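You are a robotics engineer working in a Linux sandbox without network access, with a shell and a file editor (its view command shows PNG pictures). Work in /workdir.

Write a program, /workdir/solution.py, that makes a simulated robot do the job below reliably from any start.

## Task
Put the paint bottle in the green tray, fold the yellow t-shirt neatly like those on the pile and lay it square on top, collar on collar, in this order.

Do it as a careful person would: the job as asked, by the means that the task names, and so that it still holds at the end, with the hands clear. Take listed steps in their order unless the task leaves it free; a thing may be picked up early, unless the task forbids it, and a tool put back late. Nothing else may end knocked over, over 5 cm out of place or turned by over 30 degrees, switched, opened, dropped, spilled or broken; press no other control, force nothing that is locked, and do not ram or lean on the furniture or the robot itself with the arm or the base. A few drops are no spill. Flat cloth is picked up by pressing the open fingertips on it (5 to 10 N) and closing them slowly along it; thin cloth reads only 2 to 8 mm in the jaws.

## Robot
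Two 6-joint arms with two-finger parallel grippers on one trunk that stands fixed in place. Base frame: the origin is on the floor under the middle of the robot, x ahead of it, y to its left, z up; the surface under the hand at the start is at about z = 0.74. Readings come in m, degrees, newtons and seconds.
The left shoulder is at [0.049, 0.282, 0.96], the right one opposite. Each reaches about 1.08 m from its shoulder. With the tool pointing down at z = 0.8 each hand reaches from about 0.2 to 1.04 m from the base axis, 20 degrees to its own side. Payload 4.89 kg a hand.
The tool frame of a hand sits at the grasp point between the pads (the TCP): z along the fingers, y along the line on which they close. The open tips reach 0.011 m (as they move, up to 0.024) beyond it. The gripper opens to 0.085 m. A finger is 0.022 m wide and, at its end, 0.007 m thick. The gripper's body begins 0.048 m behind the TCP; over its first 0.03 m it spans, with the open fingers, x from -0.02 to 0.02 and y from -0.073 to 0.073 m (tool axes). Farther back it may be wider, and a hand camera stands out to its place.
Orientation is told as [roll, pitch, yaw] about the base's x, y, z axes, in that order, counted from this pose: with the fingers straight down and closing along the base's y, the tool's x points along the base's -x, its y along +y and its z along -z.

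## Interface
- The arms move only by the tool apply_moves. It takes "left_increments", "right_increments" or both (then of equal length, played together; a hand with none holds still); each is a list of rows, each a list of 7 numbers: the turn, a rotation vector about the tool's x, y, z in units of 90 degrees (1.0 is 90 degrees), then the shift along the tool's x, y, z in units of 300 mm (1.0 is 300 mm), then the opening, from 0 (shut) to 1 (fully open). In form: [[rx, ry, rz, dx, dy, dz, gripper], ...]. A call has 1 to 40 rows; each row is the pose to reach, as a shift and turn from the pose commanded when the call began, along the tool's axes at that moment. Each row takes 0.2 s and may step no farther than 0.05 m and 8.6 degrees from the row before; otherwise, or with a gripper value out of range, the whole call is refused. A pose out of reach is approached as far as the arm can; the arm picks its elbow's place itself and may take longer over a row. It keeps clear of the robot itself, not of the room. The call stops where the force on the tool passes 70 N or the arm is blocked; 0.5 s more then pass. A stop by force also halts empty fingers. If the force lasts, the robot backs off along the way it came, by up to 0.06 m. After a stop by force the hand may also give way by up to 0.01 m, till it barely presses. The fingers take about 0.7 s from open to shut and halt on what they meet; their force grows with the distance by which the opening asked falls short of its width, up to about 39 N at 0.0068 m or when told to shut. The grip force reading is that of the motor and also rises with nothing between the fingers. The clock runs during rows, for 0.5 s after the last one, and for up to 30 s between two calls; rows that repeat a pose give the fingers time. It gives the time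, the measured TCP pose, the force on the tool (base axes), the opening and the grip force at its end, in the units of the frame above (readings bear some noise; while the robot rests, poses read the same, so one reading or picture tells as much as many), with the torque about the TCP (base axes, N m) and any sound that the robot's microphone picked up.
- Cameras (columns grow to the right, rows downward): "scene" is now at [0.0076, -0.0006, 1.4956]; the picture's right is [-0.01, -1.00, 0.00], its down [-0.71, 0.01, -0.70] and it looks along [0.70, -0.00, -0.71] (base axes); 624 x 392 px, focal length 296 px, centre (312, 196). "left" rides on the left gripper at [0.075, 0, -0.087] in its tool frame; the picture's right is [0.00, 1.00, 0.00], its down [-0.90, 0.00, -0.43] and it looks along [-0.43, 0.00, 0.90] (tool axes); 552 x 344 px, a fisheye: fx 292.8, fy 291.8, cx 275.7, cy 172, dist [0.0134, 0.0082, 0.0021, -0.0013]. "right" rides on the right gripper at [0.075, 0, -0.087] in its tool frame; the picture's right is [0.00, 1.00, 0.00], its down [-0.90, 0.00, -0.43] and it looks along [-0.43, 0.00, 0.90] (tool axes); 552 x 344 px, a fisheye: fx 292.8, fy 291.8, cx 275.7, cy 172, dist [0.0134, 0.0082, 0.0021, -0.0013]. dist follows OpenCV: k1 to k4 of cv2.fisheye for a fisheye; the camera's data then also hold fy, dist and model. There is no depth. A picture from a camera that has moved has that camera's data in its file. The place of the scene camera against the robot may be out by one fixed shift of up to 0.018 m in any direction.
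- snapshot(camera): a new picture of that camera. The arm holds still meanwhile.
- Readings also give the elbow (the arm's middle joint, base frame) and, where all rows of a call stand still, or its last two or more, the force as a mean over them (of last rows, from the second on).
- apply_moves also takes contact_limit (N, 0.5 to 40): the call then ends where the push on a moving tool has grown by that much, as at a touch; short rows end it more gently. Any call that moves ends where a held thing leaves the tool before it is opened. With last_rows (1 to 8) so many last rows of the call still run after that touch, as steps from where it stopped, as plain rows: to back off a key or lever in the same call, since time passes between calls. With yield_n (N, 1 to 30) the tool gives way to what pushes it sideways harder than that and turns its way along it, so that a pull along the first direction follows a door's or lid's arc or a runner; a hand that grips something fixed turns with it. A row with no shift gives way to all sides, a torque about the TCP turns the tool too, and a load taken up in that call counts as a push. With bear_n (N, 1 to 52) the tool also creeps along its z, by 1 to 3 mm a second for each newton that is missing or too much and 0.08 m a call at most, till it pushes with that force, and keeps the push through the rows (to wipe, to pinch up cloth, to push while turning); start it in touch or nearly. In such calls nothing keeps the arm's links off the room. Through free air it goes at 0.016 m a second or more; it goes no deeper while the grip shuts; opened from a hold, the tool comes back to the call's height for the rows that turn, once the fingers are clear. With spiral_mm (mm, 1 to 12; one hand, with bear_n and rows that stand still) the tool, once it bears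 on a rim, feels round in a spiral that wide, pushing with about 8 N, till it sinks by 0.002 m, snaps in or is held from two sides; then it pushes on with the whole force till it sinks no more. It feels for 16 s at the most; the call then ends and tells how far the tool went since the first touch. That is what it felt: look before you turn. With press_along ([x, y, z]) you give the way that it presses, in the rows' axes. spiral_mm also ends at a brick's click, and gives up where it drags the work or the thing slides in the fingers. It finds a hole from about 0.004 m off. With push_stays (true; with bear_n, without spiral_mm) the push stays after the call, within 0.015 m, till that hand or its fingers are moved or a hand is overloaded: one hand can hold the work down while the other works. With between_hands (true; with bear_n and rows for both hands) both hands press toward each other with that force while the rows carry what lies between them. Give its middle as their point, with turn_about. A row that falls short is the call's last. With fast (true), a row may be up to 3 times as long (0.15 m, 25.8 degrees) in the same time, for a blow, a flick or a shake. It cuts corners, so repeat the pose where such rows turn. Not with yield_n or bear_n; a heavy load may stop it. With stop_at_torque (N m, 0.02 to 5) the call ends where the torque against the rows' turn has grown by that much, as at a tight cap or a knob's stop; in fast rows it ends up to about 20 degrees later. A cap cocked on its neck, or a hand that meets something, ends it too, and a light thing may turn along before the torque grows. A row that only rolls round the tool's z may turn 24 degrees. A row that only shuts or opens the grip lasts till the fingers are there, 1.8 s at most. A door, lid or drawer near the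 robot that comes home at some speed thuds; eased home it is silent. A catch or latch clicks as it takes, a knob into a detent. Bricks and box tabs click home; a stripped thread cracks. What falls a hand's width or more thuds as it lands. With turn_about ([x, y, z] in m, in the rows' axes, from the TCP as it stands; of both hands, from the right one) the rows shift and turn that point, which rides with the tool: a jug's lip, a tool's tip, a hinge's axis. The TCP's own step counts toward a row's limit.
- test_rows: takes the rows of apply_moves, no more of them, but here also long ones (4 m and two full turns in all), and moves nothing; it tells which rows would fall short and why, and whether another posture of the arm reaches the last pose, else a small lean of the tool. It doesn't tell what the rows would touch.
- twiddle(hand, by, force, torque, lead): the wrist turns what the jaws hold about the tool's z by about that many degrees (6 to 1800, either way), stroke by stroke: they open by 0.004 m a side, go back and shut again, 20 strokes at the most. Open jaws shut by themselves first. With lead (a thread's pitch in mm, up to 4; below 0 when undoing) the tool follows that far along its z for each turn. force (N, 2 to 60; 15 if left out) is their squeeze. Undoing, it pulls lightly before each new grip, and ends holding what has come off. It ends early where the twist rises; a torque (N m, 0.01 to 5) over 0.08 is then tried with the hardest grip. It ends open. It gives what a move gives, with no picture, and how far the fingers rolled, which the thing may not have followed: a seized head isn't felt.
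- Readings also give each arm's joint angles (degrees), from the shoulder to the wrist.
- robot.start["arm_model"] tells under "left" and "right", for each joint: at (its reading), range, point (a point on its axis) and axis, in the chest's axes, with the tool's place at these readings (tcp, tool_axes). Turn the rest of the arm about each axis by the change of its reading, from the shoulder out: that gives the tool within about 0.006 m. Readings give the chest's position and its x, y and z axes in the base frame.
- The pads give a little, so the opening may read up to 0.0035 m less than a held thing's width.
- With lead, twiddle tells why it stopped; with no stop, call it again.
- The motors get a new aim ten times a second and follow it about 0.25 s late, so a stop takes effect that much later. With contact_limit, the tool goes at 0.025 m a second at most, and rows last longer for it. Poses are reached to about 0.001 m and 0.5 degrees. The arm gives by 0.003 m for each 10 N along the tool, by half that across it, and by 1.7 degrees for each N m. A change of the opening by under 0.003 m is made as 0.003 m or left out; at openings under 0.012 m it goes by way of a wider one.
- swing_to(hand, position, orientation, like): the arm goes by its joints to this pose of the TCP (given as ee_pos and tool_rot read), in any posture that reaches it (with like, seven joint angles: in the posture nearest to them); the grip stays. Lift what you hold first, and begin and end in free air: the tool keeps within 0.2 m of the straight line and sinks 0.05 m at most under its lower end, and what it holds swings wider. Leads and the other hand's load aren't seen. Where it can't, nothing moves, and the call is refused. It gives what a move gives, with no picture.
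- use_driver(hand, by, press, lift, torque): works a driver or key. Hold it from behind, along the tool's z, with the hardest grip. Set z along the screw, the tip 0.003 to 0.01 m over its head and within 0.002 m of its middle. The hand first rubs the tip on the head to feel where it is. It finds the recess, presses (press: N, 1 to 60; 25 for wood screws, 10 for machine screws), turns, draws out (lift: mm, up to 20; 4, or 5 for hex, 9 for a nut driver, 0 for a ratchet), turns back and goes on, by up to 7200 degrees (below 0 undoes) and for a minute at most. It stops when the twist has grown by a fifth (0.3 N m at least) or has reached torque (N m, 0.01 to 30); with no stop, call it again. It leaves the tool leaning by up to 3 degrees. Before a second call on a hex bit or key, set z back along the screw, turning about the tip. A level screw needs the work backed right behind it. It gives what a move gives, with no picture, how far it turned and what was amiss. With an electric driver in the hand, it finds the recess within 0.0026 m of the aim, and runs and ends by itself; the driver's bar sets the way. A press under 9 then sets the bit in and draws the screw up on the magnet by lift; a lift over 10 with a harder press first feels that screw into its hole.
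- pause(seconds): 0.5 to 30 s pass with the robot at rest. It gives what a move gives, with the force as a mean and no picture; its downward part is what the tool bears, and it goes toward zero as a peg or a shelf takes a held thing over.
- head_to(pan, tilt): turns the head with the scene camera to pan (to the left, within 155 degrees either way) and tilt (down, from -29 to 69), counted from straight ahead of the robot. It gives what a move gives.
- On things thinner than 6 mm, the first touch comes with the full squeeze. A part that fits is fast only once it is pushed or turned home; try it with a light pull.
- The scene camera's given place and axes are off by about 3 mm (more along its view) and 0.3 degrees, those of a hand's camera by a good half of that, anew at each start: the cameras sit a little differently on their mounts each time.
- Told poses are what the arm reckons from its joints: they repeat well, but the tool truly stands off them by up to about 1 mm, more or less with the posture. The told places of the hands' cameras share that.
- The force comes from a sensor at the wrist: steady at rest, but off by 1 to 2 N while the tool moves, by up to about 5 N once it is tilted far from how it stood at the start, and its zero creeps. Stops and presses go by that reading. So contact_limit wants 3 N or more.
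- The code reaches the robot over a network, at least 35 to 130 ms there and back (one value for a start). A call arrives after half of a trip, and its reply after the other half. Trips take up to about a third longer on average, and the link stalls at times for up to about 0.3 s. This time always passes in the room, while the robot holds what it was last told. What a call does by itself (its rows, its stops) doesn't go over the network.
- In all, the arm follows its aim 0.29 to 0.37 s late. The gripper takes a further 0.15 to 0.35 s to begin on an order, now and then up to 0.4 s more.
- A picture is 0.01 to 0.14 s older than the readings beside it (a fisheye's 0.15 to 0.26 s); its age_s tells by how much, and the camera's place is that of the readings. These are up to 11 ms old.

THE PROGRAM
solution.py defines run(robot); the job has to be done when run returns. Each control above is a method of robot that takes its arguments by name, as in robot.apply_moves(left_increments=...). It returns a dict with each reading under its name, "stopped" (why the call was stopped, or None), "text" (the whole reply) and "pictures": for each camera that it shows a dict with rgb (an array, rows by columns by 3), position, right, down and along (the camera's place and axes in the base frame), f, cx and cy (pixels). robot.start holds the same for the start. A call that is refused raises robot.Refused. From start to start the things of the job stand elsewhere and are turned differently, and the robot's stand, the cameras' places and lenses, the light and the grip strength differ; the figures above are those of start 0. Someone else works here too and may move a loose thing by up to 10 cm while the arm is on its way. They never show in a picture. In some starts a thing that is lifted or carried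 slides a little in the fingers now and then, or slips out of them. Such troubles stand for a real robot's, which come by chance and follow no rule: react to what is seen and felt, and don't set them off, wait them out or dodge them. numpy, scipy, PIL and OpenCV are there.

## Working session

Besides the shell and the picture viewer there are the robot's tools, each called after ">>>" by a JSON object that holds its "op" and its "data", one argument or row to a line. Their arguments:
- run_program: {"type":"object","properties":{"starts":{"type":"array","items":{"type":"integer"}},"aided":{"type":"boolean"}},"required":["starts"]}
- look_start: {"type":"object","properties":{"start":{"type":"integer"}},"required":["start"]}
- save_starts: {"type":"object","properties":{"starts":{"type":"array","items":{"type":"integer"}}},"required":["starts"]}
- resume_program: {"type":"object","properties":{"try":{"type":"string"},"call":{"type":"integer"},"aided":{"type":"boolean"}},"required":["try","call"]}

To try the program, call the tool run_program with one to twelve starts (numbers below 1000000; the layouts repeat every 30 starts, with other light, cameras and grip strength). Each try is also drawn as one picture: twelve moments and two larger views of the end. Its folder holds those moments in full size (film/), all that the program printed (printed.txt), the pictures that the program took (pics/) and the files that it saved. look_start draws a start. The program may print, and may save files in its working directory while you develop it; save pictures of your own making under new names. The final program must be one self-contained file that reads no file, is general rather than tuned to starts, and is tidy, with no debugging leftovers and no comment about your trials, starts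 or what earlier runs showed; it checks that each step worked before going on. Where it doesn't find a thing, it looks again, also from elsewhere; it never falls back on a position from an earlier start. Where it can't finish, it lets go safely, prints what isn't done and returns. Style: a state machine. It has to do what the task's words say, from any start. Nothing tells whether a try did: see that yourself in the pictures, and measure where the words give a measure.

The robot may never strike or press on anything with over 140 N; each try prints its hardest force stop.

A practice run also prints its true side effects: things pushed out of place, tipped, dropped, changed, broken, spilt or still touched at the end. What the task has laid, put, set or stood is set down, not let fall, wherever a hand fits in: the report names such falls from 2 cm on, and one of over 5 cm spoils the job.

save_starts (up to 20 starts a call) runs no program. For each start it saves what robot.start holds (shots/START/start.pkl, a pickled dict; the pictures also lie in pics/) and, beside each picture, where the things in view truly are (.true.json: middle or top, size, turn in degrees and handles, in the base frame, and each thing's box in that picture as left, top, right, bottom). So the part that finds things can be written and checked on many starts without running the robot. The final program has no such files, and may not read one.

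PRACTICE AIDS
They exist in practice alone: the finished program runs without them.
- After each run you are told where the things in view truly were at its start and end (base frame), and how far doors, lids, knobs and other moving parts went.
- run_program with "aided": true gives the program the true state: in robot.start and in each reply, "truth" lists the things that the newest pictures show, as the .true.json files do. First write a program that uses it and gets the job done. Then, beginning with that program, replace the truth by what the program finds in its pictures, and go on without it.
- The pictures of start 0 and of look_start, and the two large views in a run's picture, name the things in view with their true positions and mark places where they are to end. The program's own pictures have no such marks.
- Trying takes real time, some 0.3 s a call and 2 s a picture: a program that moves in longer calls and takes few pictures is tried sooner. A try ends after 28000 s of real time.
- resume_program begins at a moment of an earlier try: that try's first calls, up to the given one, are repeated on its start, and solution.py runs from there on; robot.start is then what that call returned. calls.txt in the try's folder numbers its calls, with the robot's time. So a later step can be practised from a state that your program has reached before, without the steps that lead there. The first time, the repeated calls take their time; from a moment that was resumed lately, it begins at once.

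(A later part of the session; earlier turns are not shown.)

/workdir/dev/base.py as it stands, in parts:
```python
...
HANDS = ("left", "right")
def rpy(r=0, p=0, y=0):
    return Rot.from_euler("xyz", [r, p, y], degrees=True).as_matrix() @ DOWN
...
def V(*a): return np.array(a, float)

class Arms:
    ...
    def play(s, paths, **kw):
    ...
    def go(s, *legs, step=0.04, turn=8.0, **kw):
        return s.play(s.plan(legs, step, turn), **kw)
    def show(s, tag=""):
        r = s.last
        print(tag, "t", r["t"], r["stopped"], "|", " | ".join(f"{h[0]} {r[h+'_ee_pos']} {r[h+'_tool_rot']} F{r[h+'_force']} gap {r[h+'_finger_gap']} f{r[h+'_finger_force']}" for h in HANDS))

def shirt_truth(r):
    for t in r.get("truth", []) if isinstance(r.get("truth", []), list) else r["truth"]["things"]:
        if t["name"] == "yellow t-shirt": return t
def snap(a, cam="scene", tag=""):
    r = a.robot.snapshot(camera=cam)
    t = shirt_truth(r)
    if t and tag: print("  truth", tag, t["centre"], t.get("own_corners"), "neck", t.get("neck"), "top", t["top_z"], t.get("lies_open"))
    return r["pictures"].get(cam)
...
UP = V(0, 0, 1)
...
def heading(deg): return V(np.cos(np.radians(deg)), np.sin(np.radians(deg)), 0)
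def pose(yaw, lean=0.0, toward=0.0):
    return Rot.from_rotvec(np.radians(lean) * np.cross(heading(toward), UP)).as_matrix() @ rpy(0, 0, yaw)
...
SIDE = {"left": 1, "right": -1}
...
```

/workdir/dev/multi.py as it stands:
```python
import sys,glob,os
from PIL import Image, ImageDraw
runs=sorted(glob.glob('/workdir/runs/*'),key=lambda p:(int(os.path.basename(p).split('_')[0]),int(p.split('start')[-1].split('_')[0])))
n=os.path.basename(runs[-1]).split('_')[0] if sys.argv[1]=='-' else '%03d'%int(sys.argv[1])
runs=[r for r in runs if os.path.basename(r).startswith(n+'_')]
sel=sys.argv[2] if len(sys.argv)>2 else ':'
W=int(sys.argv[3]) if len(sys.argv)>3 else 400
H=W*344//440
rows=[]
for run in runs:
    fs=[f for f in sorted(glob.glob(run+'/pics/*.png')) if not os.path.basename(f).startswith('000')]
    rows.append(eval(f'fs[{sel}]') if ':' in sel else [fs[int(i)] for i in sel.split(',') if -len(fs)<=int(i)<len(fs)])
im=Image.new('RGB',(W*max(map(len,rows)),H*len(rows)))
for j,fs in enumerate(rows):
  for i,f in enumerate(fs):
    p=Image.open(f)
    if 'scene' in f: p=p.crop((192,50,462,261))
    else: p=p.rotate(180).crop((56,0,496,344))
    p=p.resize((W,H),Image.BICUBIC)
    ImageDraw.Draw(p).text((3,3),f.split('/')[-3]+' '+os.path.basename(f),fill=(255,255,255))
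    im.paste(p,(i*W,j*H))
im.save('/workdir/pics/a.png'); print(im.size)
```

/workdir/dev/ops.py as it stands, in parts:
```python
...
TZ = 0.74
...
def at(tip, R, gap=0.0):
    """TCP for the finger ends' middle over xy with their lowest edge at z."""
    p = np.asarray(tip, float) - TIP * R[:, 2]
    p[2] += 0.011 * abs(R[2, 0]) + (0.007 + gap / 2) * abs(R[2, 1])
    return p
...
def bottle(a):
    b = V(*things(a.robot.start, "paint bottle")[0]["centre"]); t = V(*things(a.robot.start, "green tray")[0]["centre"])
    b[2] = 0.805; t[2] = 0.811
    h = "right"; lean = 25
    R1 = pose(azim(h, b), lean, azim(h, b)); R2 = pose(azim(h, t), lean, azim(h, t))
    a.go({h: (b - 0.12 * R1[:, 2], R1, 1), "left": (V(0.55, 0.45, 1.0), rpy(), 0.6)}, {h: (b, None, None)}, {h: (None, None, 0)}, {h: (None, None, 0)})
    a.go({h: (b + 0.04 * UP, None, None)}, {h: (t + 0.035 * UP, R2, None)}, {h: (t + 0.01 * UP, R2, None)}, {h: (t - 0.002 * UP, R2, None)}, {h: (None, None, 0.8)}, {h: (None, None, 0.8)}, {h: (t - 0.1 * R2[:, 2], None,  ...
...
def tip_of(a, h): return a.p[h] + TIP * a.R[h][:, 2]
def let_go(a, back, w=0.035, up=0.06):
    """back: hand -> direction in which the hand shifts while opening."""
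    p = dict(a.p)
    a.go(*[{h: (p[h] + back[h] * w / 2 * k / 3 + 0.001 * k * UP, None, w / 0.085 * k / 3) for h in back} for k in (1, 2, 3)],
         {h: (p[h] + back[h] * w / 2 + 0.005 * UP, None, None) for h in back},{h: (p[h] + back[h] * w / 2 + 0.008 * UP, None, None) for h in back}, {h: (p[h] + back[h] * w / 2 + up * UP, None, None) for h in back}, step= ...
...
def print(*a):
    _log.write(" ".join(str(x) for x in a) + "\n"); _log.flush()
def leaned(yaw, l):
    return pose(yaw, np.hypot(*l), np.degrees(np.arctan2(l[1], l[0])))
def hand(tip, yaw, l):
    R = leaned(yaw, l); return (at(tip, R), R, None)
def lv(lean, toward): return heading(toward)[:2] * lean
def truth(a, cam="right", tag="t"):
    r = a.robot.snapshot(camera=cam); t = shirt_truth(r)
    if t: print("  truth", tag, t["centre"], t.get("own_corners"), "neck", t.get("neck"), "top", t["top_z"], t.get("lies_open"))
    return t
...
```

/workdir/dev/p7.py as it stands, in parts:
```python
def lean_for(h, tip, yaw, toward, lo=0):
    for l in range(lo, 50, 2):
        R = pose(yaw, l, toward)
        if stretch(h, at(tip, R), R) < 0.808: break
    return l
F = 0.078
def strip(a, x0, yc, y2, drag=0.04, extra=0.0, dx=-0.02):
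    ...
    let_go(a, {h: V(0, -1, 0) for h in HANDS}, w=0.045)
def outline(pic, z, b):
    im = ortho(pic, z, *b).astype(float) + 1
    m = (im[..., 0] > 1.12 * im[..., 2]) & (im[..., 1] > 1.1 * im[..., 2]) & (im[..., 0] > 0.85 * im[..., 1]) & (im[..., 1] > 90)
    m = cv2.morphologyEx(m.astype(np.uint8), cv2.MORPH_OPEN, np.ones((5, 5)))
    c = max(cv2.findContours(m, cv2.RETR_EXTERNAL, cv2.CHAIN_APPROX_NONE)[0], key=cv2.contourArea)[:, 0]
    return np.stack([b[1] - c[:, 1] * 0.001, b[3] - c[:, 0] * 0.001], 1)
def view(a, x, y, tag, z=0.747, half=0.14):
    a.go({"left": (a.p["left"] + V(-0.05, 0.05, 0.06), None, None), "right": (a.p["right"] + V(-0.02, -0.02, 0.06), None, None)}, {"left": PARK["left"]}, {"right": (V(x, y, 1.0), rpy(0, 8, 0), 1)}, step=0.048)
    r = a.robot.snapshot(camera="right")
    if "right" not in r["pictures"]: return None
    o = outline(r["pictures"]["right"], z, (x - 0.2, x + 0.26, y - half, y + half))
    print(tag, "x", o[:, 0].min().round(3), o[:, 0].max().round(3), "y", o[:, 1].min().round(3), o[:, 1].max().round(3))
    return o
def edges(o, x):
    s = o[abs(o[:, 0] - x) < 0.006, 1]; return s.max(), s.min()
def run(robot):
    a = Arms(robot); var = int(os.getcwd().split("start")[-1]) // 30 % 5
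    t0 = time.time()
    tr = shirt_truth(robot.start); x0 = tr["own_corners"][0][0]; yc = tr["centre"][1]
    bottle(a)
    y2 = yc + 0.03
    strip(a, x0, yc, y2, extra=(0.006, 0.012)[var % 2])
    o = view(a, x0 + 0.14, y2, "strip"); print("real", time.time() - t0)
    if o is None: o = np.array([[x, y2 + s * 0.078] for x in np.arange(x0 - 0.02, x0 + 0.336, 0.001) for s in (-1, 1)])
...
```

>>> {"op": "run_program", "data": {
  "starts": [94,124,154,184,214],
  "aided": true
}}

```text
start 94: the program ran to its end; ended at 82 s after 33 calls; force stops 0; side effects: none; picture: runs/010_start94/film.png
truly, at the start (base frame, m): paint bottle middle [0.827, -0.309, 0.79], turned -105.0 degrees; green tray inside top [0.765, 0.2, 0.744], turned -84.0 degrees; yellow t-shirt middle [0.849, -0.075, 0.742], its own corners (two of the hem, then the upper outer ends) [[0.666, 0.06, 0.742], [0.667, -0.209, 0.745], [0.936, -0.284, 0.743], [0.936, 0.134, 0.743]], the middle of its top edge [1.01, -0.075, 0.742], 100% lying open; green tray middle [0.765, 0.2, 0.75], turned -84.0 degrees; folded yellow t-shirt middle [0.808, -0.48, 0.77], turned -92.0 degrees; folded yellow t-shirt middle [0.804, -0.479, 0.75], turned -95.0 degrees
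truly, at the end (base frame, m): paint bottle middle [0.764, 0.202, 0.794], turned -73.0 degrees; green tray inside top [0.765, 0.2, 0.744], turned -84.0 degrees; yellow t-shirt middle [0.82, -0.421, 0.777], its own corners (two of the hem, then the upper outer ends) [[0.869, -0.378, 0.753], [0.83, -0.548, 0.787], [0.81, -0.469, 0.785], [0.793, -0.364, 0.762]], the middle of its top edge [0.914, -0.438, 0.741], 36% lying open; folded yellow t-shirt middle [0.808, -0.48, 0.77], turned -92.0 degrees; folded yellow t-shirt middle [0.804, -0.479, 0.75], turned -95.0 degrees; green tray middle [0.765, 0.2, 0.75], turned -84.0 degrees; paint pot strip middle [0.81, 0.65, 0.748], turned -12.0 degrees

start 124: the program ran to its end; ended at 83 s after 33 calls; force stops 0; side effects: none; picture: runs/010_start124/film.png
truly, at the start (base frame, m): paint bottle middle [0.827, -0.309, 0.79], turned -105.0 degrees; green tray inside top [0.765, 0.2, 0.744], turned -84.0 degrees; yellow t-shirt middle [0.849, -0.075, 0.742], its own corners (two of the hem, then the upper outer ends) [[0.666, 0.06, 0.742], [0.667, -0.209, 0.745], [0.936, -0.284, 0.743], [0.936, 0.134, 0.743]], the middle of its top edge [1.01, -0.075, 0.742], 100% lying open; green tray middle [0.765, 0.2, 0.75], turned -84.0 degrees; folded yellow t-shirt middle [0.808, -0.48, 0.77], turned -92.0 degrees; folded yellow t-shirt middle [0.804, -0.479, 0.75], turned -95.0 degrees
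truly, at the end (base frame, m): paint bottle middle [0.765, 0.2, 0.794], turned -73.0 degrees; green tray inside top [0.765, 0.2, 0.744], turned -84.0 degrees; yellow t-shirt middle [0.806, -0.404, 0.779], its own corners (two of the hem, then the upper outer ends) [[0.903, -0.327, 0.742], [0.856, -0.55, 0.782], [0.827, -0.394, 0.807], [0.787, -0.319, 0.741]], the middle of its top edge [0.891, -0.425, 0.784], 37% lying open; folded yellow t-shirt middle [0.808, -0.48, 0.77], turned -92.0 degrees; folded yellow t-shirt middle [0.804, -0.479, 0.75], turned -95.0 degrees; green tray middle [0.765, 0.2, 0.75], turned -84.0 degrees; paint pot strip middle [0.81, 0.65, 0.748], turned -12.0 degrees

start 154: the program ran to its end; ended at 88 s after 33 calls; force stops 0; side effects: none; picture: runs/010_start154/film.png
truly, at the start (base frame, m): paint bottle middle [0.827, -0.309, 0.79], turned -105.0 degrees; green tray inside top [0.765, 0.2, 0.744], turned -85.0 degrees; yellow t-shirt middle [0.849, -0.075, 0.742], its own corners (two of the hem, then the upper outer ends) [[0.666, 0.059, 0.742], [0.666, -0.21, 0.745], [0.936, -0.285, 0.743], [0.937, 0.134, 0.743]], the middle of its top edge [1.01, -0.075, 0.742], 100% lying open; green tray middle [0.765, 0.2, 0.75], turned -85.0 degrees; folded yellow t-shirt middle [0.808, -0.48, 0.77], turned -92.0 degrees; folded yellow t-shirt middle [0.804, -0.48, 0.75], turned -95.0 degrees
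truly, at the end (base frame, m): paint bottle middle [0.765, 0.2, 0.794], turned -72.0 degrees; green tray inside top [0.765, 0.2, 0.744], turned -85.0 degrees; yellow t-shirt middle [0.797, -0.436, 0.78], its own corners (two of the hem, then the upper outer ends) [[0.883, -0.353, 0.742], [0.84, -0.565, 0.793], [0.764, -0.469, 0.785], [0.76, -0.339, 0.743]], the middle of its top edge [0.901, -0.437, 0.78], 38% lying open; folded yellow t-shirt middle [0.808, -0.48, 0.77], turned -92.0 degrees; folded yellow t-shirt middle [0.804, -0.48, 0.75], turned -95.0 degrees; green tray middle [0.765, 0.2, 0.75], turned -85.0 degrees; paint pot strip middle [0.81, 0.65, 0.748], turned -12.0 degrees

start 184: the program ran to its end; ended at 84 s after 33 calls; force stops 0; side effects: none; picture: runs/010_start184/film.png
truly, at the start (base frame, m): paint bottle middle [0.827, -0.309, 0.79], turned -105.0 degrees; green tray inside top [0.765, 0.2, 0.744], turned -84.0 degrees; yellow t-shirt middle [0.849, -0.075, 0.742], its own corners (two of the hem, then the upper outer ends) [[0.666, 0.06, 0.742], [0.667, -0.209, 0.745], [0.936, -0.284, 0.743], [0.936, 0.134, 0.743]], the middle of its top edge [1.01, -0.075, 0.742], 100% lying open; green tray middle [0.765, 0.2, 0.75], turned -84.0 degrees; folded yellow t-shirt middle [0.808, -0.48, 0.77], turned -92.0 degrees; folded yellow t-shirt middle [0.804, -0.479, 0.75], turned -95.0 degrees
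truly, at the end (base frame, m): paint bottle middle [0.765, 0.201, 0.794], turned -73.0 degrees; green tray inside top [0.765, 0.2, 0.744], turned -84.0 degrees; yellow t-shirt middle [0.784, -0.428, 0.776], its own corners (two of the hem, then the upper outer ends) [[0.736, -0.308, 0.741], [0.814, -0.415, 0.762], [0.81, -0.431, 0.789], [0.71, -0.329, 0.744]], the middle of its top edge [0.889, -0.412, 0.749], 40% lying open; folded yellow t-shirt middle [0.807, -0.501, 0.77], turned -87.0 degrees; folded yellow t-shirt middle [0.803, -0.488, 0.75], turned -92.0 degrees; green tray middle [0.765, 0.2, 0.75], turned -84.0 degrees; paint pot strip middle [0.81, 0.65, 0.748], turned -12.0 degrees

start 214: the program ran to its end; ended at 93 s after 33 calls; force stops 0; side effects: none; picture: runs/010_start214/film.png
truly, at the start (base frame, m): paint bottle middle [0.827, -0.309, 0.79], turned -105.0 degrees; green tray inside top [0.765, 0.2, 0.744], turned -85.0 degrees; yellow t-shirt middle [0.849, -0.075, 0.742], its own corners (two of the hem, then the upper outer ends) [[0.666, 0.059, 0.742], [0.666, -0.21, 0.745], [0.936, -0.285, 0.743], [0.937, 0.134, 0.743]], the middle of its top edge [1.01, -0.075, 0.742], 100% lying open; green tray middle [0.765, 0.2, 0.75], turned -85.0 degrees; folded yellow t-shirt middle [0.808, -0.48, 0.77], turned -92.0 degrees; folded yellow t-shirt middle [0.804, -0.48, 0.75], turned -95.0 degrees
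truly, at the end (base frame, m): paint bottle middle [0.764, 0.201, 0.794], turned -73.0 degrees; green tray inside top [0.765, 0.2, 0.744], turned -85.0 degrees; yellow t-shirt middle [0.787, -0.411, 0.772], its own corners (two of the hem, then the upper outer ends) [[0.805, -0.286, 0.749], [0.904, -0.405, 0.772], [0.797, -0.48, 0.791], [0.729, -0.375, 0.748]], the middle of its top edge [0.89, -0.409, 0.785], 40% lying open; folded yellow t-shirt middle [0.808, -0.48, 0.77], turned -92.0 degrees; folded yellow t-shirt middle [0.804, -0.48, 0.75], turned -95.0 degrees; green tray middle [0.765, 0.2, 0.75], turned -85.0 degrees; paint pot strip middle [0.81, 0.65, 0.748], turned -12.0 degrees
```

```bash
cd /workdir; python3 dev/multi.py - : 230; grep -h -E "^(strip|packet|top|L|real)" runs/010_*/log.txt | cut -c1-200; grep -h "^pinched" runs/010_*/log.txt | sed -E 's/\[[^]]*\]//g'
```

```text
(2070, 895)
strip x 0.647 1.001 y -0.15 0.015
real 153.79294514656067
top 0.9810000000000001 0.013000000000000012 -0.14100000000000001
L 0.3117341841139809 0.06434443534498104
packet x 0.687 0.867 y -0.241 0.002
real 310.18762254714966
real 410.43846344947815
strip x 0.651 1.0 y -0.145 0.017
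real 209.32103514671326
top 0.98 0.013000000000000012 -0.134
L 0.31679259136673854 0.05535740863326151
packet x 0.681 0.874 y -0.234 0.01
real 380.83511185646057
real 473.0255060195923
strip x 0.648 0.949 y -0.151 0.016
real 171.27137303352356
top 0.929 0.013000000000000012 -0.127
L 0.31685064932843754 0.05177231284670123
packet x 0.674 0.903 y -0.254 -0.006
real 336.50630283355713
real 444.73171758651733
strip x 0.645 0.995 y -0.147 0.013
real 224.36326551437378
top 0.9750000000000001 0.009000000000000008 -0.14
L 0.31132083089690976 0.05045639116665849
packet x 0.682 0.881 y -0.235 0.001
real 399.00852823257446
real 491.70036911964417
strip x 0.647 0.997 y -0.15 0.012
real 159.541113615036
top 0.9770000000000001 0.008000000000000007 -0.14100000000000001
L 0.3123637220373956 0.052829660279464064
packet x 0.659 0.875 y -0.225 -0.019
real 326.5993387699127
real 434.85598063468933
pinched t 22.0 None | l   F gap 0.0031 f41.0 | r   F gap 0.0031 f40.9
pinched t 47.0 None | l   F gap 0.002 f39.2 | r   F gap 0.0023 f40.5
pinched t 73.3 None | l   F gap 0.0429 f0.1 | r   F gap 0.002 f40.9
pinched t 28.2 None | l   F gap 0.0054 f3.6 | r   F gap 0.0051 f5.3
pinched t 52.5 None | l   F gap 0.0027 f27.4 | r   F gap 0.0044 f2.5
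pinched t 77.7 None | l   F gap 0.0428 f0.0 | r   F gap 0.0031 f27.6
pinched t 23.9 None | l   F gap 0.0032 f38.1 | r   F gap 0.0032 f37.4
pinched t 48.2 None | l   F gap 0.002 f27.8 | r   F gap 0.0048 f32.1
pinched t 74.0 None | l   F gap 0.0436 f0.1 | r   F gap 0.0024 f28.7
pinched t 31.7 None | l   F gap 0.006 f3.4 | r   F gap 0.0053 f3.2
pinched t 57.0 None | l   F gap 0.0043 f9.2 | r   F gap 0.0031 f29.4
pinched t 82.2 None | l   F gap 0.0432 f0.0 | r   F gap 0.0031 f29.7
pinched t 21.8 None | l   F gap 0.0032 f38.3 | r   F gap 0.0037 f40.2
pinched t 46.6 None | l   F gap 0.0037 f39.6 | r   F gap 0.0037 f39.5
pinched t 71.6 None | l   F gap 0.0405 f0.0 | r   F gap 0.0016 f38.2
```

View /workdir/pics/a.png

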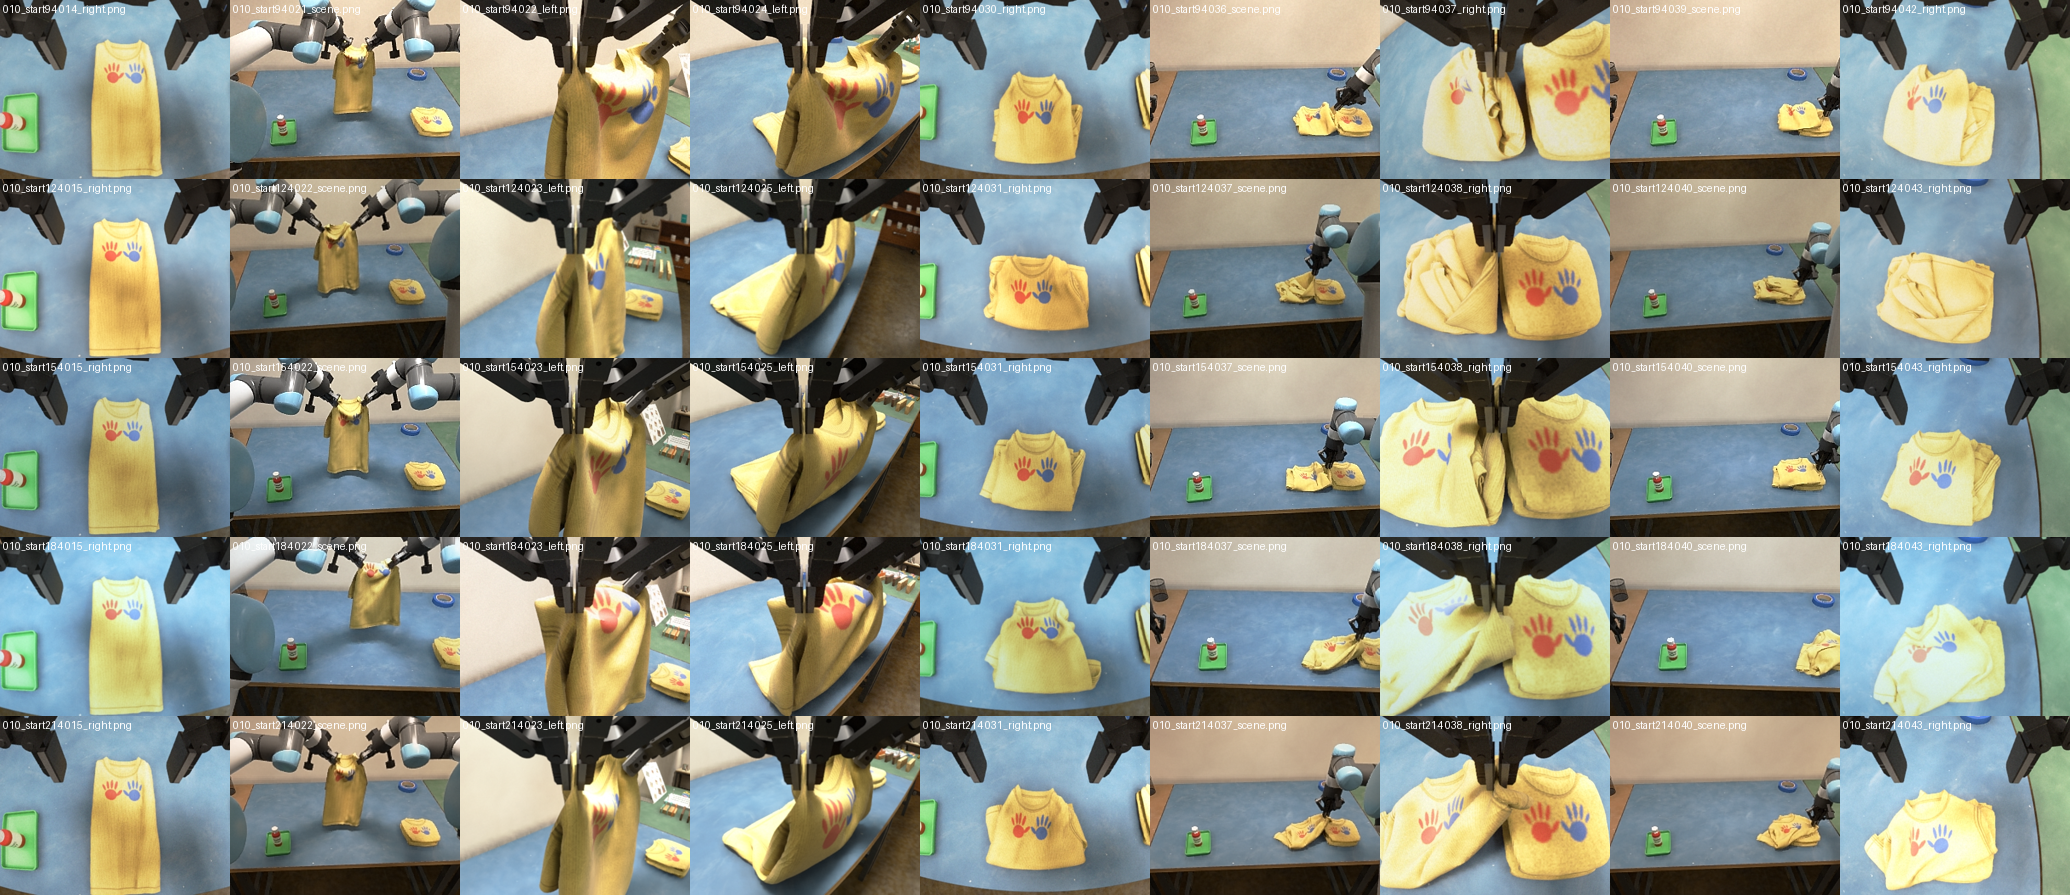

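```bash
cd /workdir
python3 - <<'E'
s=open('/workdir/dev/p7.py').read()
head=s[:s.index('F = 0.078')]
mid=s[s.index('def outline'):s.index('def run(robot)')]
new='''
def ext(g): return 0.024 - 2.65 * max(0, g - 0.015) ** 2
def pinch(a, spec, w=0.04, force=6, via=(), z=TZ):
    """spec: hand -> (middle at the start, shift of the middle while closing, R)"""
    c = {h: V(E[0], E[1], z + 0.004) for h, (E, s, R) in spec.items()}
    def P(h, up): return at(c[h] + up * UP, spec[h][2]) + (0.024 - ext(w)) * spec[h][2][:, 2]
    a.go(*via, {h: (P(h, 0.05), spec[h][2], w / 0.085) for h in spec}, {h: (P(h, 0.015), None, None) for h in spec}, {h: (P(h, 0), None, None) for h in spec})
    a.play({h: [(a.p[h], a.R[h], a.g[h])] * 3 for h in spec}, bear_n=force); a.show("pressed")
    N = int(w / 0.006) + 1
    f = [min(1, (k + 1) / N) for k in range(N + 2)]
    a.play({h: [(a.p[h] + spec[h][1] * f[k] + 0.0002 * k * a.R[h][:, 1] - (ext(w * (1 - f[k])) - ext(w)) * a.R[h][:, 2], a.R[h], a.g[h] * (1 - f[k])) for k in range(N + 2)] for h in spec}, bear_n=force); a.show("pinched")
def edge_spec(E, n, bite, R, w): return (E + n * (bite - w / 2), n * (w - 0.004) / 2, R)
def strip(a, x0, yc, y2, F, drag=0.04, extra=0.008, dx=-0.02):
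    L2 = {"left": lv(30, -45), "right": lv(30, 15)}
    E = {"left": V(x0 + 0.018, yc - F["left"], TZ), "right": V(x0 + 0.316, yc - F["right"], TZ)}
    lr = lean_for("right", E["right"], 0, 0, 8); ln = {"left": lv(max(lr - 6, lean_for("left", E["left"], 0, 0, 8)), 0), "right": lv(lr, 0)}
    via = [{"right": hand(E["right"] + 0.1 * UP, 0, ln["right"] + lv(4, 0))}, {"left": hand(E["left"] + V(-0.03, 0.03, 0.1), 0, ln["left"] + lv(5, 0))}]
    pinch(a, {h: (E[h], V(0, 0, 0), leaned(0, ln[h])) for h in HANDS}, via=via)
    X = {h: tip_of(a, h)[0] for h in HANDS}
    def path(h):
        f = F[h]; yL = y2 + f; yt = yL - (0.215 - f) - drag; W = 2 * f - 0.024; top = 0.212 + f
        pts = [(yc - f + 0.01, 0.06, 0.4, 0), (yc - f + 0.03, 0.15, 1, 0), (yt, top - 0.02, 1, dx), (yt - 0.005, top, 1, dx), (yt + 0.01, top - 0.022, 1, dx), (yL + 0.012, W + 0.003, 1, dx)]
        pts += [(yL - (W + extra) * np.sin(t), 0.012 + (W - 0.012) * np.cos(t), 1, dx) for t in np.radians(np.arange(10, 91, 10))]
        return [hand(V(X[h] + d, y, TZ + z), 0, ln[h] + (L2[h] - ln[h]) * k) for y, z, k, d in pts]
    a.go(*[dict(zip(HANDS, q)) for q in zip(path("left"), path("right"))], step=0.025); a.show("laid")
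    let_go(a, {h: V(0, -1, 0) for h in HANDS}, w=0.045)
def cross(a, xh, ym, v, w, u, y3, lift=0.01, fwd=0.04, tilt=22):
    Y = {"left": -90, "right": 90}; ln = {h: lv(22 if v > 0.045 else 27, -90 * SIDE[h]) for h in HANDS}; xm = xh + u
    pinch(a, {h: (V(xm, ym + SIDE[h] * v, 0), V(0, 0, 0), leaned(Y[h], ln[h])) for h in HANDS}, w=w, via=[{h: hand(V(xm - 0.03, ym + SIDE[h] * 0.1, 0.86), Y[h], ln[h]) for h in HANDS}])
    dy = {h: tip_of(a, h)[1] - ym for h in HANDS}; L = u - w / 2 + 0.02
    def two(x, z, t, y): return {h: hand(V(x, y + dy[h], TZ + z), Y[h], ln[h] + lv(t, 0)) for h in HANDS}
    a.go(two(xm, 0.05, 10, ym), two(xm, L + lift, 22, ym), two(xm + fwd, L + lift, 22, y3), step=0.02); a.show("hang"); snap(a, "scene")
    xe = xm + fwd - L - 0.005
    a.go(two(xm + fwd - 0.01, L - 0.01, 22, y3), two(xe + 0.025, 0.035, tilt, y3), two(xe, 0.018, tilt, y3), step=0.02); a.show("laid")
    let_go(a, {h: V(-1, 0, 0.35) if tilt < 30 else V(-1.5, 0, 1.2) for h in HANDS}, w=0.04)
    return xe
def one(p, z, yaw, l=(0, 0)): return {"right": hand(V(p[0], p[1], TZ + z), yaw, np.array(l, float))}
def hang_carry(a, C, psi, L, deep):
    d = heading(psi); T = tip_of(a, "right")
    a.go(one(T, 0.05, 90, lv(10, 0)), one(T, L + 0.06, 90, lv(25, 0)), step=0.02)
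    a.go(one(C + 0.105 * d, L + 0.07, 90 + psi, lv(30, psi)), step=0.025); snap(a, "scene")
    a.go(one(C + 0.10 * d, L + 0.04, 90 + psi, lv(30, psi)), one(C + (0.11 - L) * d, 0.075, 90 + psi, lv(45, psi)), one(C + (0.086 - L) * d, 0.056, 90 + psi, lv(50, psi)), step=0.02); snap(a, "scene")
    let_go(a, {"right": -1.5 * d + 1.2 * UP}, w=0.04)
def run(robot):
    a = Arms(robot); var = int(os.getcwd().split("start")[-1]) // 30 % 6
    t0 = time.time()
    tr = shirt_truth(robot.start); x0 = tr["own_corners"][0][0]; yc = tr["centre"][1]
    C = V(0.808, -0.48, 0.78); psi = -2; d = heading(psi); l = heading(psi + 90)
    bottle(a)
    y2 = yc + 0.0
    strip(a, x0, yc, y2, dict(left=0.079, right=0.079) if var in (0, 1, 3) else dict(left=0.081, right=0.071))
    o = view(a, x0 + 0.14, y2, "strip"); print("real", time.time() - t0)
    if o is None: o = np.array([[x, y2 + s * 0.078] for x in np.arange(x0 - 0.02, x0 + 0.336, 0.001) for s in (-1, 1)])
    xh = o[:, 0].min(); ym = np.mean(edges(o, xh + 0.15)); y3 = yc - 0.07
    if var == 3:
        pinch(a, {"right": (V(xh + 0.18, ym, 0), V(0, 0, 0), pose(90))}, w=0.085)
        hang_carry(a, C, psi, 0.135, True)
    else:
        xe = cross(a, xh, ym, *[(0.04, 0.085, 0.178), (0.055, 0.085, 0.178), (0.058, 0.04, 0.17), None, (0.04, 0.085, 0.178), (0.032, 0.07, 0.182)][var], y3, lift=-0.005 if var == 2 else 0.0, tilt=22 if var == 2 else 42)
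        o = view(a, xe + 0.1, y3, "packet", z=0.752); print("real", time.time() - t0)
        if o is None: o = np.array([[x, y3 + s * 0.08] for x in np.arange(xe - 0.02, xe + 0.16, 0.001) for s in (-1, 1)])
        xf = o[:, 0].min(); yl, yr = edges(o, xf + 0.025); ym = (yl + yr) / 2
        if var in (0, 2):
            yl, yr = edges(o, xf + 0.085)
            pinch(a, {"right": edge_spec(V(xf + 0.085, yr, 0), V(0, 1, 0), 0.04, pose(0), 0.06)}, w=0.06)
            T = tip_of(a, "right"); H = 0.07 if var == 0 else 0.10; G = C - 0.004 * d
            a.go(one(T, 0.02, 0), one(T + V(0.02, -0.03, 0), 0.04, 10), one(G + 0.15 * l, H, psi), one(G + 0.09 * l, H, psi), step=0.02); snap(a, "scene")
            a.go(one(G + 0.02 * l, H, psi), one(G - 0.02 * l, 0.07, psi), one(G - 0.048 * l, 0.055, psi, lv(30, 90)), step=0.02); snap(a, "scene")
            let_go(a, {"right": -1.3 * l + 0.6 * UP}, w=0.04)
        elif var == 1:
            pinch(a, {"right": edge_spec(V(xf, ym, 0), V(1, 0, 0), 0.06, pose(90), 0.08)}, w=0.08)
            hang_carry(a, C, psi, 0.125, True)
        elif var == 4:
            pinch(a, {"right": edge_spec(V(xf, yr, 0), heading(45), 0.04, pose(-45), 0.055)}, w=0.055)
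            T = tip_of(a, "right"); G = C - 0.06 * d - 0.055 * l
            a.go(one(T, 0.02, -45), one(T + V(0.08, -0.04, 0), 0.03, -10), one(G + V(0.14, 0.17, 0), 0.065, -30), one(G + V(0.1, 0.11, 0), 0.07, -45), step=0.02); snap(a, "scene")
            a.go(one(G + V(0.03, 0.03, 0), 0.065, -45), one(G, 0.055, -45), step=0.02); snap(a, "scene")
            let_go(a, {"right": -heading(45)}, w=0.04)
        else:
            pinch(a, {"right": edge_spec(V(xf, ym, 0), V(1, 0, 0), 0.03, pose(-90), 0.05)}, w=0.05)
            T = tip_of(a, "right"); O = T + V(0.09, 0, 0)
            a.go(one(T, 0.02, -90), *[one(O - 0.09 * heading(t), 0.025, -90 + t) for t in range(10, 91, 10)], step=0.02); snap(a, "scene")
            O = C + 0.02 * d
            a.go(one(O + 0.15 * l, 0.075, 0), one(O + 0.02 * l, 0.08, 0), one(O - 0.08 * l, 0.06, 0), step=0.02); snap(a, "scene")
            a.go(*[one(O - 0.08 * heading(t), 0.058, -90 + t) for t in range(80, -1, -10)], step=0.02)
            let_go(a, {"right": -d}, w=0.04)
    a.go({"right": (C + V(0.02, 0, 0.24), rpy(0, 5, 0), 1)}); truth(a, "right", "end")
    print("real", time.time() - t0)
'''
open('/workdir/dev/lib.py','w').write(head+mid+new[:new.index('def run(robot)')])
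open('/workdir/dev/p8.py','w').write(new[new.index('def run(robot)'):])
E
cat dev/base.py dev/ops.py dev/lib.py dev/p8.py > solution.py; python3 dev/fake.py 364 394 424 454 484 514
```

```text
start 364
  call 9 line [264, 234, 212, 61, 34] clear (0.026, 14) stretch {'left': (0.728, 14), 'right': (0.779, 0)}
  call 10 line [264, 234, 213, 34] clear (0.026, 0) stretch {'left': (0.726, 2), 'right': (0.676, 2)}
  call 11 line [264, 234, 216, 34] clear (0.028, 0) stretch {'left': (0.727, 16), 'right': (0.676, 0)}
  call 12 line [264, 237, 61, 34] clear (0.038, 0) stretch {'left': (0.728, 13), 'right': (0.659, 0)}
  call 13 line [264, 239, 61, 34] clear (0.037, 8) stretch {'left': (0.718, 0), 'right': (0.613, 0)}
  call 14 line [264, 240, 150, 61, 34] clear (0.037, 0) stretch {'left': (0.549, 0), 'right': (0.397, 0)}
  t 70.60000000000038
start 394
  t 77.30000000000047
start 424
  t 69.40000000000036
start 454
  t 54.800000000000196
start 484
  call 9 line [264, 234, 212, 61, 34] clear (0.026, 14) stretch {'left': (0.728, 14), 'right': (0.779, 0)}
  call 10 line [264, 234, 213, 34] clear (0.026, 0) stretch {'left': (0.726, 2), 'right': (0.676, 2)}
  call 11 line [264, 234, 216, 34] clear (0.028, 0) stretch {'left': (0.727, 16), 'right': (0.676, 0)}
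  call 12 line [264, 237, 61, 34] clear (0.038, 0) stretch {'left': (0.728, 13), 'right': (0.659, 0)}
  call 13 line [264, 239, 61, 34] clear (0.037, 8) stretch {'left': (0.718, 0), 'right': (0.613, 0)}
  call 14 line [264, 240, 150, 61, 34] clear (0.037, 0) stretch {'left': (0.549, 0), 'right': (0.397, 0)}
  t 72.0000000000004
start 514
  call 9 line [264, 234, 212, 61, 34] clear (0.015, 14) stretch {'left': (0.735, 14), 'right': (0.779, 0)}
  call 10 line [264, 234, 213, 34] clear (0.015, 0) stretch {'left': (0.732, 2), 'right': (0.681, 2)}
  call 11 line [264, 234, 216, 34] clear (0.016, 0) stretch {'left': (0.733, 13), 'right': (0.681, 2)}
  call 12 line [264, 237, 61, 34] clear (0.022, 0) stretch {'left': (0.738, 13), 'right': (0.665, 0)}
  call 13 line [264, 239, 61, 34] clear (0.021, 8) stretch {'left': (0.727, 0), 'right': (0.621, 0)}
  call 14 line [264, 240, 150, 61, 34] clear (0.021, 0) stretch {'left': (0.549, 0), 'right': (0.393, 0)}
  t 79.9000000000005
```

```bash
cd /workdir; sed -i 's/lv(22 if v > 0.045 else 27/lv(22 if v > 0.045 else 31/' dev/lib.py; sed -i 's/(0.032, 0.07, 0.182)/(0.035, 0.07, 0.182)/' dev/p8.py; cat dev/base.py dev/ops.py dev/lib.py dev/p8.py > solution.py; python3 dev/fake.py 364 514
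```

```text
start 364
  call 9 line [264, 234, 212, 61, 34] clear (0.026, 15) stretch {'left': (0.721, 15), 'right': (0.779, 0)}
  call 10 line [264, 234, 213, 34] clear (0.026, 0) stretch {'left': (0.72, 2), 'right': (0.672, 2)}
  call 11 line [264, 234, 216, 34] clear (0.028, 0) stretch {'left': (0.721, 16), 'right': (0.672, 1)}
  call 12 line [264, 237, 61, 34] clear (0.039, 0) stretch {'left': (0.721, 13), 'right': (0.655, 0)}
  call 13 line [264, 239, 61, 34] clear (0.038, 8) stretch {'left': (0.711, 0), 'right': (0.611, 0)}
  call 14 line [264, 240, 150, 61, 34] clear (0.038, 0) stretch {'left': (0.546, 0), 'right': (0.398, 0)}
  t 70.80000000000038
start 514
  call 9 line [264, 234, 212, 61, 34] clear (0.021, 15) stretch {'left': (0.726, 15), 'right': (0.779, 0)}
  call 10 line [264, 234, 213, 34] clear (0.021, 0) stretch {'left': (0.725, 2), 'right': (0.677, 2)}
  call 11 line [264, 234, 216, 34] clear (0.023, 0) stretch {'left': (0.726, 13), 'right': (0.677, 0)}
  call 12 line [264, 237, 61, 34] clear (0.029, 0) stretch {'left': (0.729, 13), 'right': (0.66, 0)}
  call 13 line [264, 239, 61, 34] clear (0.028, 8) stretch {'left': (0.719, 0), 'right': (0.617, 0)}
  call 14 line [264, 240, 150, 61, 34] clear (0.028, 0) stretch {'left': (0.543, 0), 'right': (0.392, 0)}
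  t 80.1000000000005
```

>>> {"op": "run_program", "data": {
  "starts": [364,394,424,454,484,514],
  "aided": true
}}

```text
start 364: the program ran to its end; ended at 87 s after 28 calls; force stops 0; side effects: none; picture: runs/011_start364/film.png
truly, at the start (base frame, m): paint bottle middle [0.827, -0.309, 0.79], turned -105.0 degrees; green tray inside top [0.765, 0.2, 0.744], turned -85.0 degrees; yellow t-shirt middle [0.849, -0.075, 0.742], its own corners (two of the hem, then the upper outer ends) [[0.666, 0.059, 0.742], [0.666, -0.21, 0.745], [0.936, -0.285, 0.743], [0.937, 0.134, 0.743]], the middle of its top edge [1.01, -0.075, 0.742], 100% lying open; green tray middle [0.765, 0.2, 0.75], turned -85.0 degrees; folded yellow t-shirt middle [0.808, -0.48, 0.77], turned -92.0 degrees; folded yellow t-shirt middle [0.804, -0.48, 0.75], turned -95.0 degrees
truly, at the end (base frame, m): paint bottle middle [0.764, 0.2, 0.794], turned -73.0 degrees; green tray inside top [0.765, 0.2, 0.744], turned -85.0 degrees; yellow t-shirt middle [0.796, -0.435, 0.778], its own corners (two of the hem, then the upper outer ends) [[0.853, -0.351, 0.749], [0.813, -0.418, 0.779], [0.812, -0.484, 0.781], [0.839, -0.41, 0.786]], the middle of its top edge [0.871, -0.403, 0.778], 33% lying open; folded yellow t-shirt middle [0.808, -0.497, 0.77], turned -90.0 degrees; folded yellow t-shirt middle [0.804, -0.487, 0.75], turned -94.0 degrees; green tray middle [0.765, 0.2, 0.75], turned -85.0 degrees; paint pot strip middle [0.81, 0.65, 0.748], turned -12.0 degrees

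start 394: the program ran to its end; ended at 97 s after 29 calls; force stops 0; side effects: none; picture: runs/011_start394/film.png
truly, at the start (base frame, m): paint bottle middle [0.827, -0.309, 0.79], turned -105.0 degrees; green tray inside top [0.765, 0.2, 0.744], turned -84.0 degrees; yellow t-shirt middle [0.849, -0.075, 0.742], its own corners (two of the hem, then the upper outer ends) [[0.666, 0.06, 0.742], [0.667, -0.209, 0.745], [0.936, -0.284, 0.743], [0.936, 0.134, 0.743]], the middle of its top edge [1.01, -0.075, 0.742], 100% lying open; folded yellow t-shirt middle [0.808, -0.48, 0.77], turned -92.0 degrees; folded yellow t-shirt middle [0.804, -0.479, 0.75], turned -95.0 degrees; green tray middle [0.765, 0.2, 0.75], turned -84.0 degrees
truly, at the end (base frame, m): paint bottle middle [0.764, 0.202, 0.794], turned -72.0 degrees; green tray inside top [0.765, 0.2, 0.744], turned -84.0 degrees; yellow t-shirt middle [0.821, -0.483, 0.797], its own corners (two of the hem, then the upper outer ends) [[0.907, -0.474, 0.785], [0.884, -0.544, 0.792], [0.86, -0.502, 0.8], [0.852, -0.507, 0.791]], the middle of its top edge [0.904, -0.484, 0.79], 27% lying open; folded yellow t-shirt middle [0.808, -0.48, 0.77], turned -92.0 degrees; folded yellow t-shirt middle [0.804, -0.479, 0.75], turned -95.0 degrees; green tray middle [0.765, 0.2, 0.75], turned -84.0 degrees; paint pot strip middle [0.81, 0.65, 0.748], turned -12.0 degrees

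start 424: the program ran to its end; ended at 96 s after 28 calls; force stops 0; side effects: none; picture: runs/011_start424/film.png
truly, at the start (base frame, m): paint bottle middle [0.827, -0.309, 0.79], turned -105.0 degrees; green tray inside top [0.765, 0.2, 0.744], turned -85.0 degrees; yellow t-shirt middle [0.849, -0.075, 0.742], its own corners (two of the hem, then the upper outer ends) [[0.666, 0.059, 0.742], [0.666, -0.21, 0.745], [0.936, -0.285, 0.743], [0.937, 0.134, 0.743]], the middle of its top edge [1.01, -0.075, 0.742], 100% lying open; folded yellow t-shirt middle [0.808, -0.48, 0.77], turned -92.0 degrees; folded yellow t-shirt middle [0.804, -0.48, 0.75], turned -95.0 degrees; green tray middle [0.765, 0.2, 0.75], turned -85.0 degrees
truly, at the end (base frame, m): paint bottle middle [0.764, 0.201, 0.794], turned -72.0 degrees; green tray inside top [0.765, 0.2, 0.744], turned -85.0 degrees; yellow t-shirt middle [0.802, -0.46, 0.788], its own corners (two of the hem, then the upper outer ends) [[0.874, -0.39, 0.755], [0.856, -0.539, 0.786], [0.861, -0.457, 0.794], [0.845, -0.46, 0.785]], the middle of its top edge [0.894, -0.457, 0.782], 30% lying open; folded yellow t-shirt middle [0.811, -0.497, 0.77], turned -87.0 degrees; folded yellow t-shirt middle [0.805, -0.485, 0.75], turned -93.0 degrees; green tray middle [0.765, 0.2, 0.75], turned -85.0 degrees; paint pot strip middle [0.81, 0.65, 0.748], turned -12.0 degrees

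start 454: the program ran to its end; ended at 74 s after 20 calls; force stops 0; side effects: none; picture: runs/011_start454/film.png
truly, at the start (base frame, m): paint bottle middle [0.827, -0.309, 0.79], turned -105.0 degrees; green tray inside top [0.765, 0.2, 0.744], turned -84.0 degrees; yellow t-shirt middle [0.849, -0.075, 0.742], its own corners (two of the hem, then the upper outer ends) [[0.666, 0.06, 0.742], [0.667, -0.209, 0.745], [0.936, -0.284, 0.743], [0.936, 0.134, 0.743]], the middle of its top edge [1.01, -0.075, 0.742], 100% lying open; green tray middle [0.765, 0.2, 0.75], turned -84.0 degrees; folded yellow t-shirt middle [0.808, -0.48, 0.77], turned -92.0 degrees; folded yellow t-shirt middle [0.804, -0.479, 0.75], turned -95.0 degrees
truly, at the end (base frame, m): paint bottle middle [0.765, 0.2, 0.794], turned -73.0 degrees; green tray inside top [0.765, 0.2, 0.744], turned -84.0 degrees; yellow t-shirt middle [0.806, -0.484, 0.799], its own corners (two of the hem, then the upper outer ends) [[0.889, -0.454, 0.782], [0.859, -0.487, 0.781], [0.821, -0.445, 0.8], [0.812, -0.525, 0.794]], the middle of its top edge [0.885, -0.466, 0.815], 25% lying open; folded yellow t-shirt middle [0.808, -0.48, 0.77], turned -92.0 degrees; folded yellow t-shirt middle [0.804, -0.479, 0.75], turned -95.0 degrees; green tray middle [0.765, 0.2, 0.75], turned -84.0 degrees; paint pot strip middle [0.81, 0.65, 0.748], turned -12.0 degrees

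start 484: the program ran to its end; ended at 90 s after 28 calls; force stops 0; side effects: none; picture: runs/011_start484/film.png
truly, at the start (base frame, m): paint bottle middle [0.827, -0.309, 0.79], turned -105.0 degrees; green tray inside top [0.765, 0.2, 0.744], turned -84.0 degrees; yellow t-shirt middle [0.849, -0.075, 0.742], its own corners (two of the hem, then the upper outer ends) [[0.666, 0.06, 0.742], [0.667, -0.209, 0.745], [0.936, -0.284, 0.743], [0.936, 0.134, 0.743]], the middle of its top edge [1.01, -0.075, 0.742], 100% lying open; green tray middle [0.765, 0.2, 0.75], turned -84.0 degrees; folded yellow t-shirt middle [0.808, -0.48, 0.77], turned -92.0 degrees; folded yellow t-shirt middle [0.804, -0.479, 0.75], turned -95.0 degrees
truly, at the end (base frame, m): paint bottle middle [0.764, 0.2, 0.794], turned -75.0 degrees; green tray inside top [0.765, 0.2, 0.744], turned -84.0 degrees; yellow t-shirt middle [0.792, -0.459, 0.783], its own corners (two of the hem, then the upper outer ends) [[0.859, -0.374, 0.752], [0.887, -0.491, 0.784], [0.794, -0.421, 0.784], [0.828, -0.506, 0.791]], the middle of its top edge [0.874, -0.437, 0.773], 28% lying open; folded yellow t-shirt middle [0.782, -0.518, 0.77], turned -88.0 degrees; folded yellow t-shirt middle [0.791, -0.496, 0.75], turned -93.0 degrees; green tray middle [0.765, 0.2, 0.75], turned -84.0 degrees; paint pot strip middle [0.81, 0.65, 0.748], turned -12.0 degrees

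start 514: the program ran to its end; ended at 100 s after 29 calls; force stops 0; side effects: none; picture: runs/011_start514/film.png
truly, at the start (base frame, m): paint bottle middle [0.827, -0.309, 0.79], turned -105.0 degrees; green tray inside top [0.765, 0.2, 0.744], turned -85.0 degrees; yellow t-shirt middle [0.849, -0.075, 0.742], its own corners (two of the hem, then the upper outer ends) [[0.666, 0.059, 0.742], [0.666, -0.21, 0.745], [0.936, -0.285, 0.743], [0.937, 0.134, 0.743]], the middle of its top edge [1.01, -0.075, 0.742], 100% lying open; folded yellow t-shirt middle [0.808, -0.48, 0.77], turned -92.0 degrees; folded yellow t-shirt middle [0.804, -0.48, 0.75], turned -95.0 degrees; green tray middle [0.765, 0.2, 0.75], turned -85.0 degrees
truly, at the end (base frame, m): paint bottle middle [0.765, 0.199, 0.794], turned -73.0 degrees; green tray inside top [0.765, 0.2, 0.744], turned -85.0 degrees; yellow t-shirt middle [0.807, -0.463, 0.79], its own corners (two of the hem, then the upper outer ends) [[0.886, -0.392, 0.765], [0.909, -0.479, 0.788], [0.806, -0.412, 0.799], [0.84, -0.51, 0.791]], the middle of its top edge [0.873, -0.429, 0.788], 28% lying open; folded yellow t-shirt middle [0.806, -0.489, 0.77], turned -96.0 degrees; folded yellow t-shirt middle [0.804, -0.483, 0.75], turned -96.0 degrees; green tray middle [0.765, 0.2, 0.75], turned -85.0 degrees; paint pot strip middle [0.81, 0.65, 0.748], turned -12.0 degrees
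```

```bash
cd /workdir; python3 dev/multi.py - : 300; grep -h -E "^(strip|packet|top|L)" runs/011_*/log.txt | cut -c1-200; grep -h "^pinched" runs/011_*/log.txt | sed -E 's/\[[^]]*\]//g'
```

```text
(1800, 1404)
strip x 0.648 1.0 y -0.182 -0.011
packet x 0.658 0.849 y -0.268 -0.036
strip x 0.645 0.997 y -0.184 -0.02
packet x 0.658 0.842 y -0.243 -0.05
strip x 0.645 0.999 y -0.183 -0.02
packet x 0.657 0.844 y -0.231 -0.05
strip x 0.644 0.993 y -0.168 -0.012
strip x 0.643 0.995 y -0.192 -0.016
packet x 0.643 0.828 y -0.236 -0.048
strip x 0.643 1.003 y -0.177 -0.013
packet x 0.659 0.841 y -0.234 -0.065
pinched t 27.6 None | l   F gap 0.0044 f6.7 | r   F gap 0.0048 f5.7
pinched t 51.4 stopped in row 8 (right hand): the held thing left the tool; the commanded pose is now the measured one | l   F gap 0.0372 f1.2 | r   F gap 0.0404 f0.8
pinched t 75.4 None | l   F gap 0.0432 f0.0 | r   F gap 0.0068 f11.9
pinched t 25.8 None | l   F gap 0.0032 f33.9 | r   F gap 0.0035 f33.9
pinched t 56.4 None | l   F gap 0.0083 f11.3 | r   F gap 0.009 f14.3
pinched t 80.7 None | l   F gap 0.0435 f0.1 | r   F gap 0.0077 f7.8
pinched t 33.1 None | l   F gap 0.0032 f30.0 | r   F gap 0.006 f4.1
pinched t 62.4 None | l   F gap 0.0075 f6.7 | r   F gap 0.0067 f3.9
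pinched t 85.1 None | l   F gap 0.0428 f0.0 | r   F gap 0.0073 f9.8
pinched t 27.6 None | l   F gap 0.0057 f2.9 | r   F gap 0.0057 f3.2
pinched t 57.5 None | l   F gap 0.0426 f0.1 | r   F gap 0.0076 f8.8
pinched t 28.3 None | l   F gap 0.006 f2.2 | r   F gap 0.0065 f2.5
pinched t 54.5 None | l   F gap 0.0092 f21.1 | r   F gap 0.0077 f18.0
pinched t 77.6 None | l   F gap 0.0435 f0.0 | r   F gap 0.0077 f3.6
pinched t 28.1 None | l   F gap 0.0048 f2.8 | r   F gap 0.0064 f8.3
pinched t 58.2 None | l   F gap 0.0076 f15.0 | r   F gap 0.008 f12.9
pinched t 81.4 None | l   F gap 0.0428 f0.1 | r   F gap 0.0048 f3.6
```

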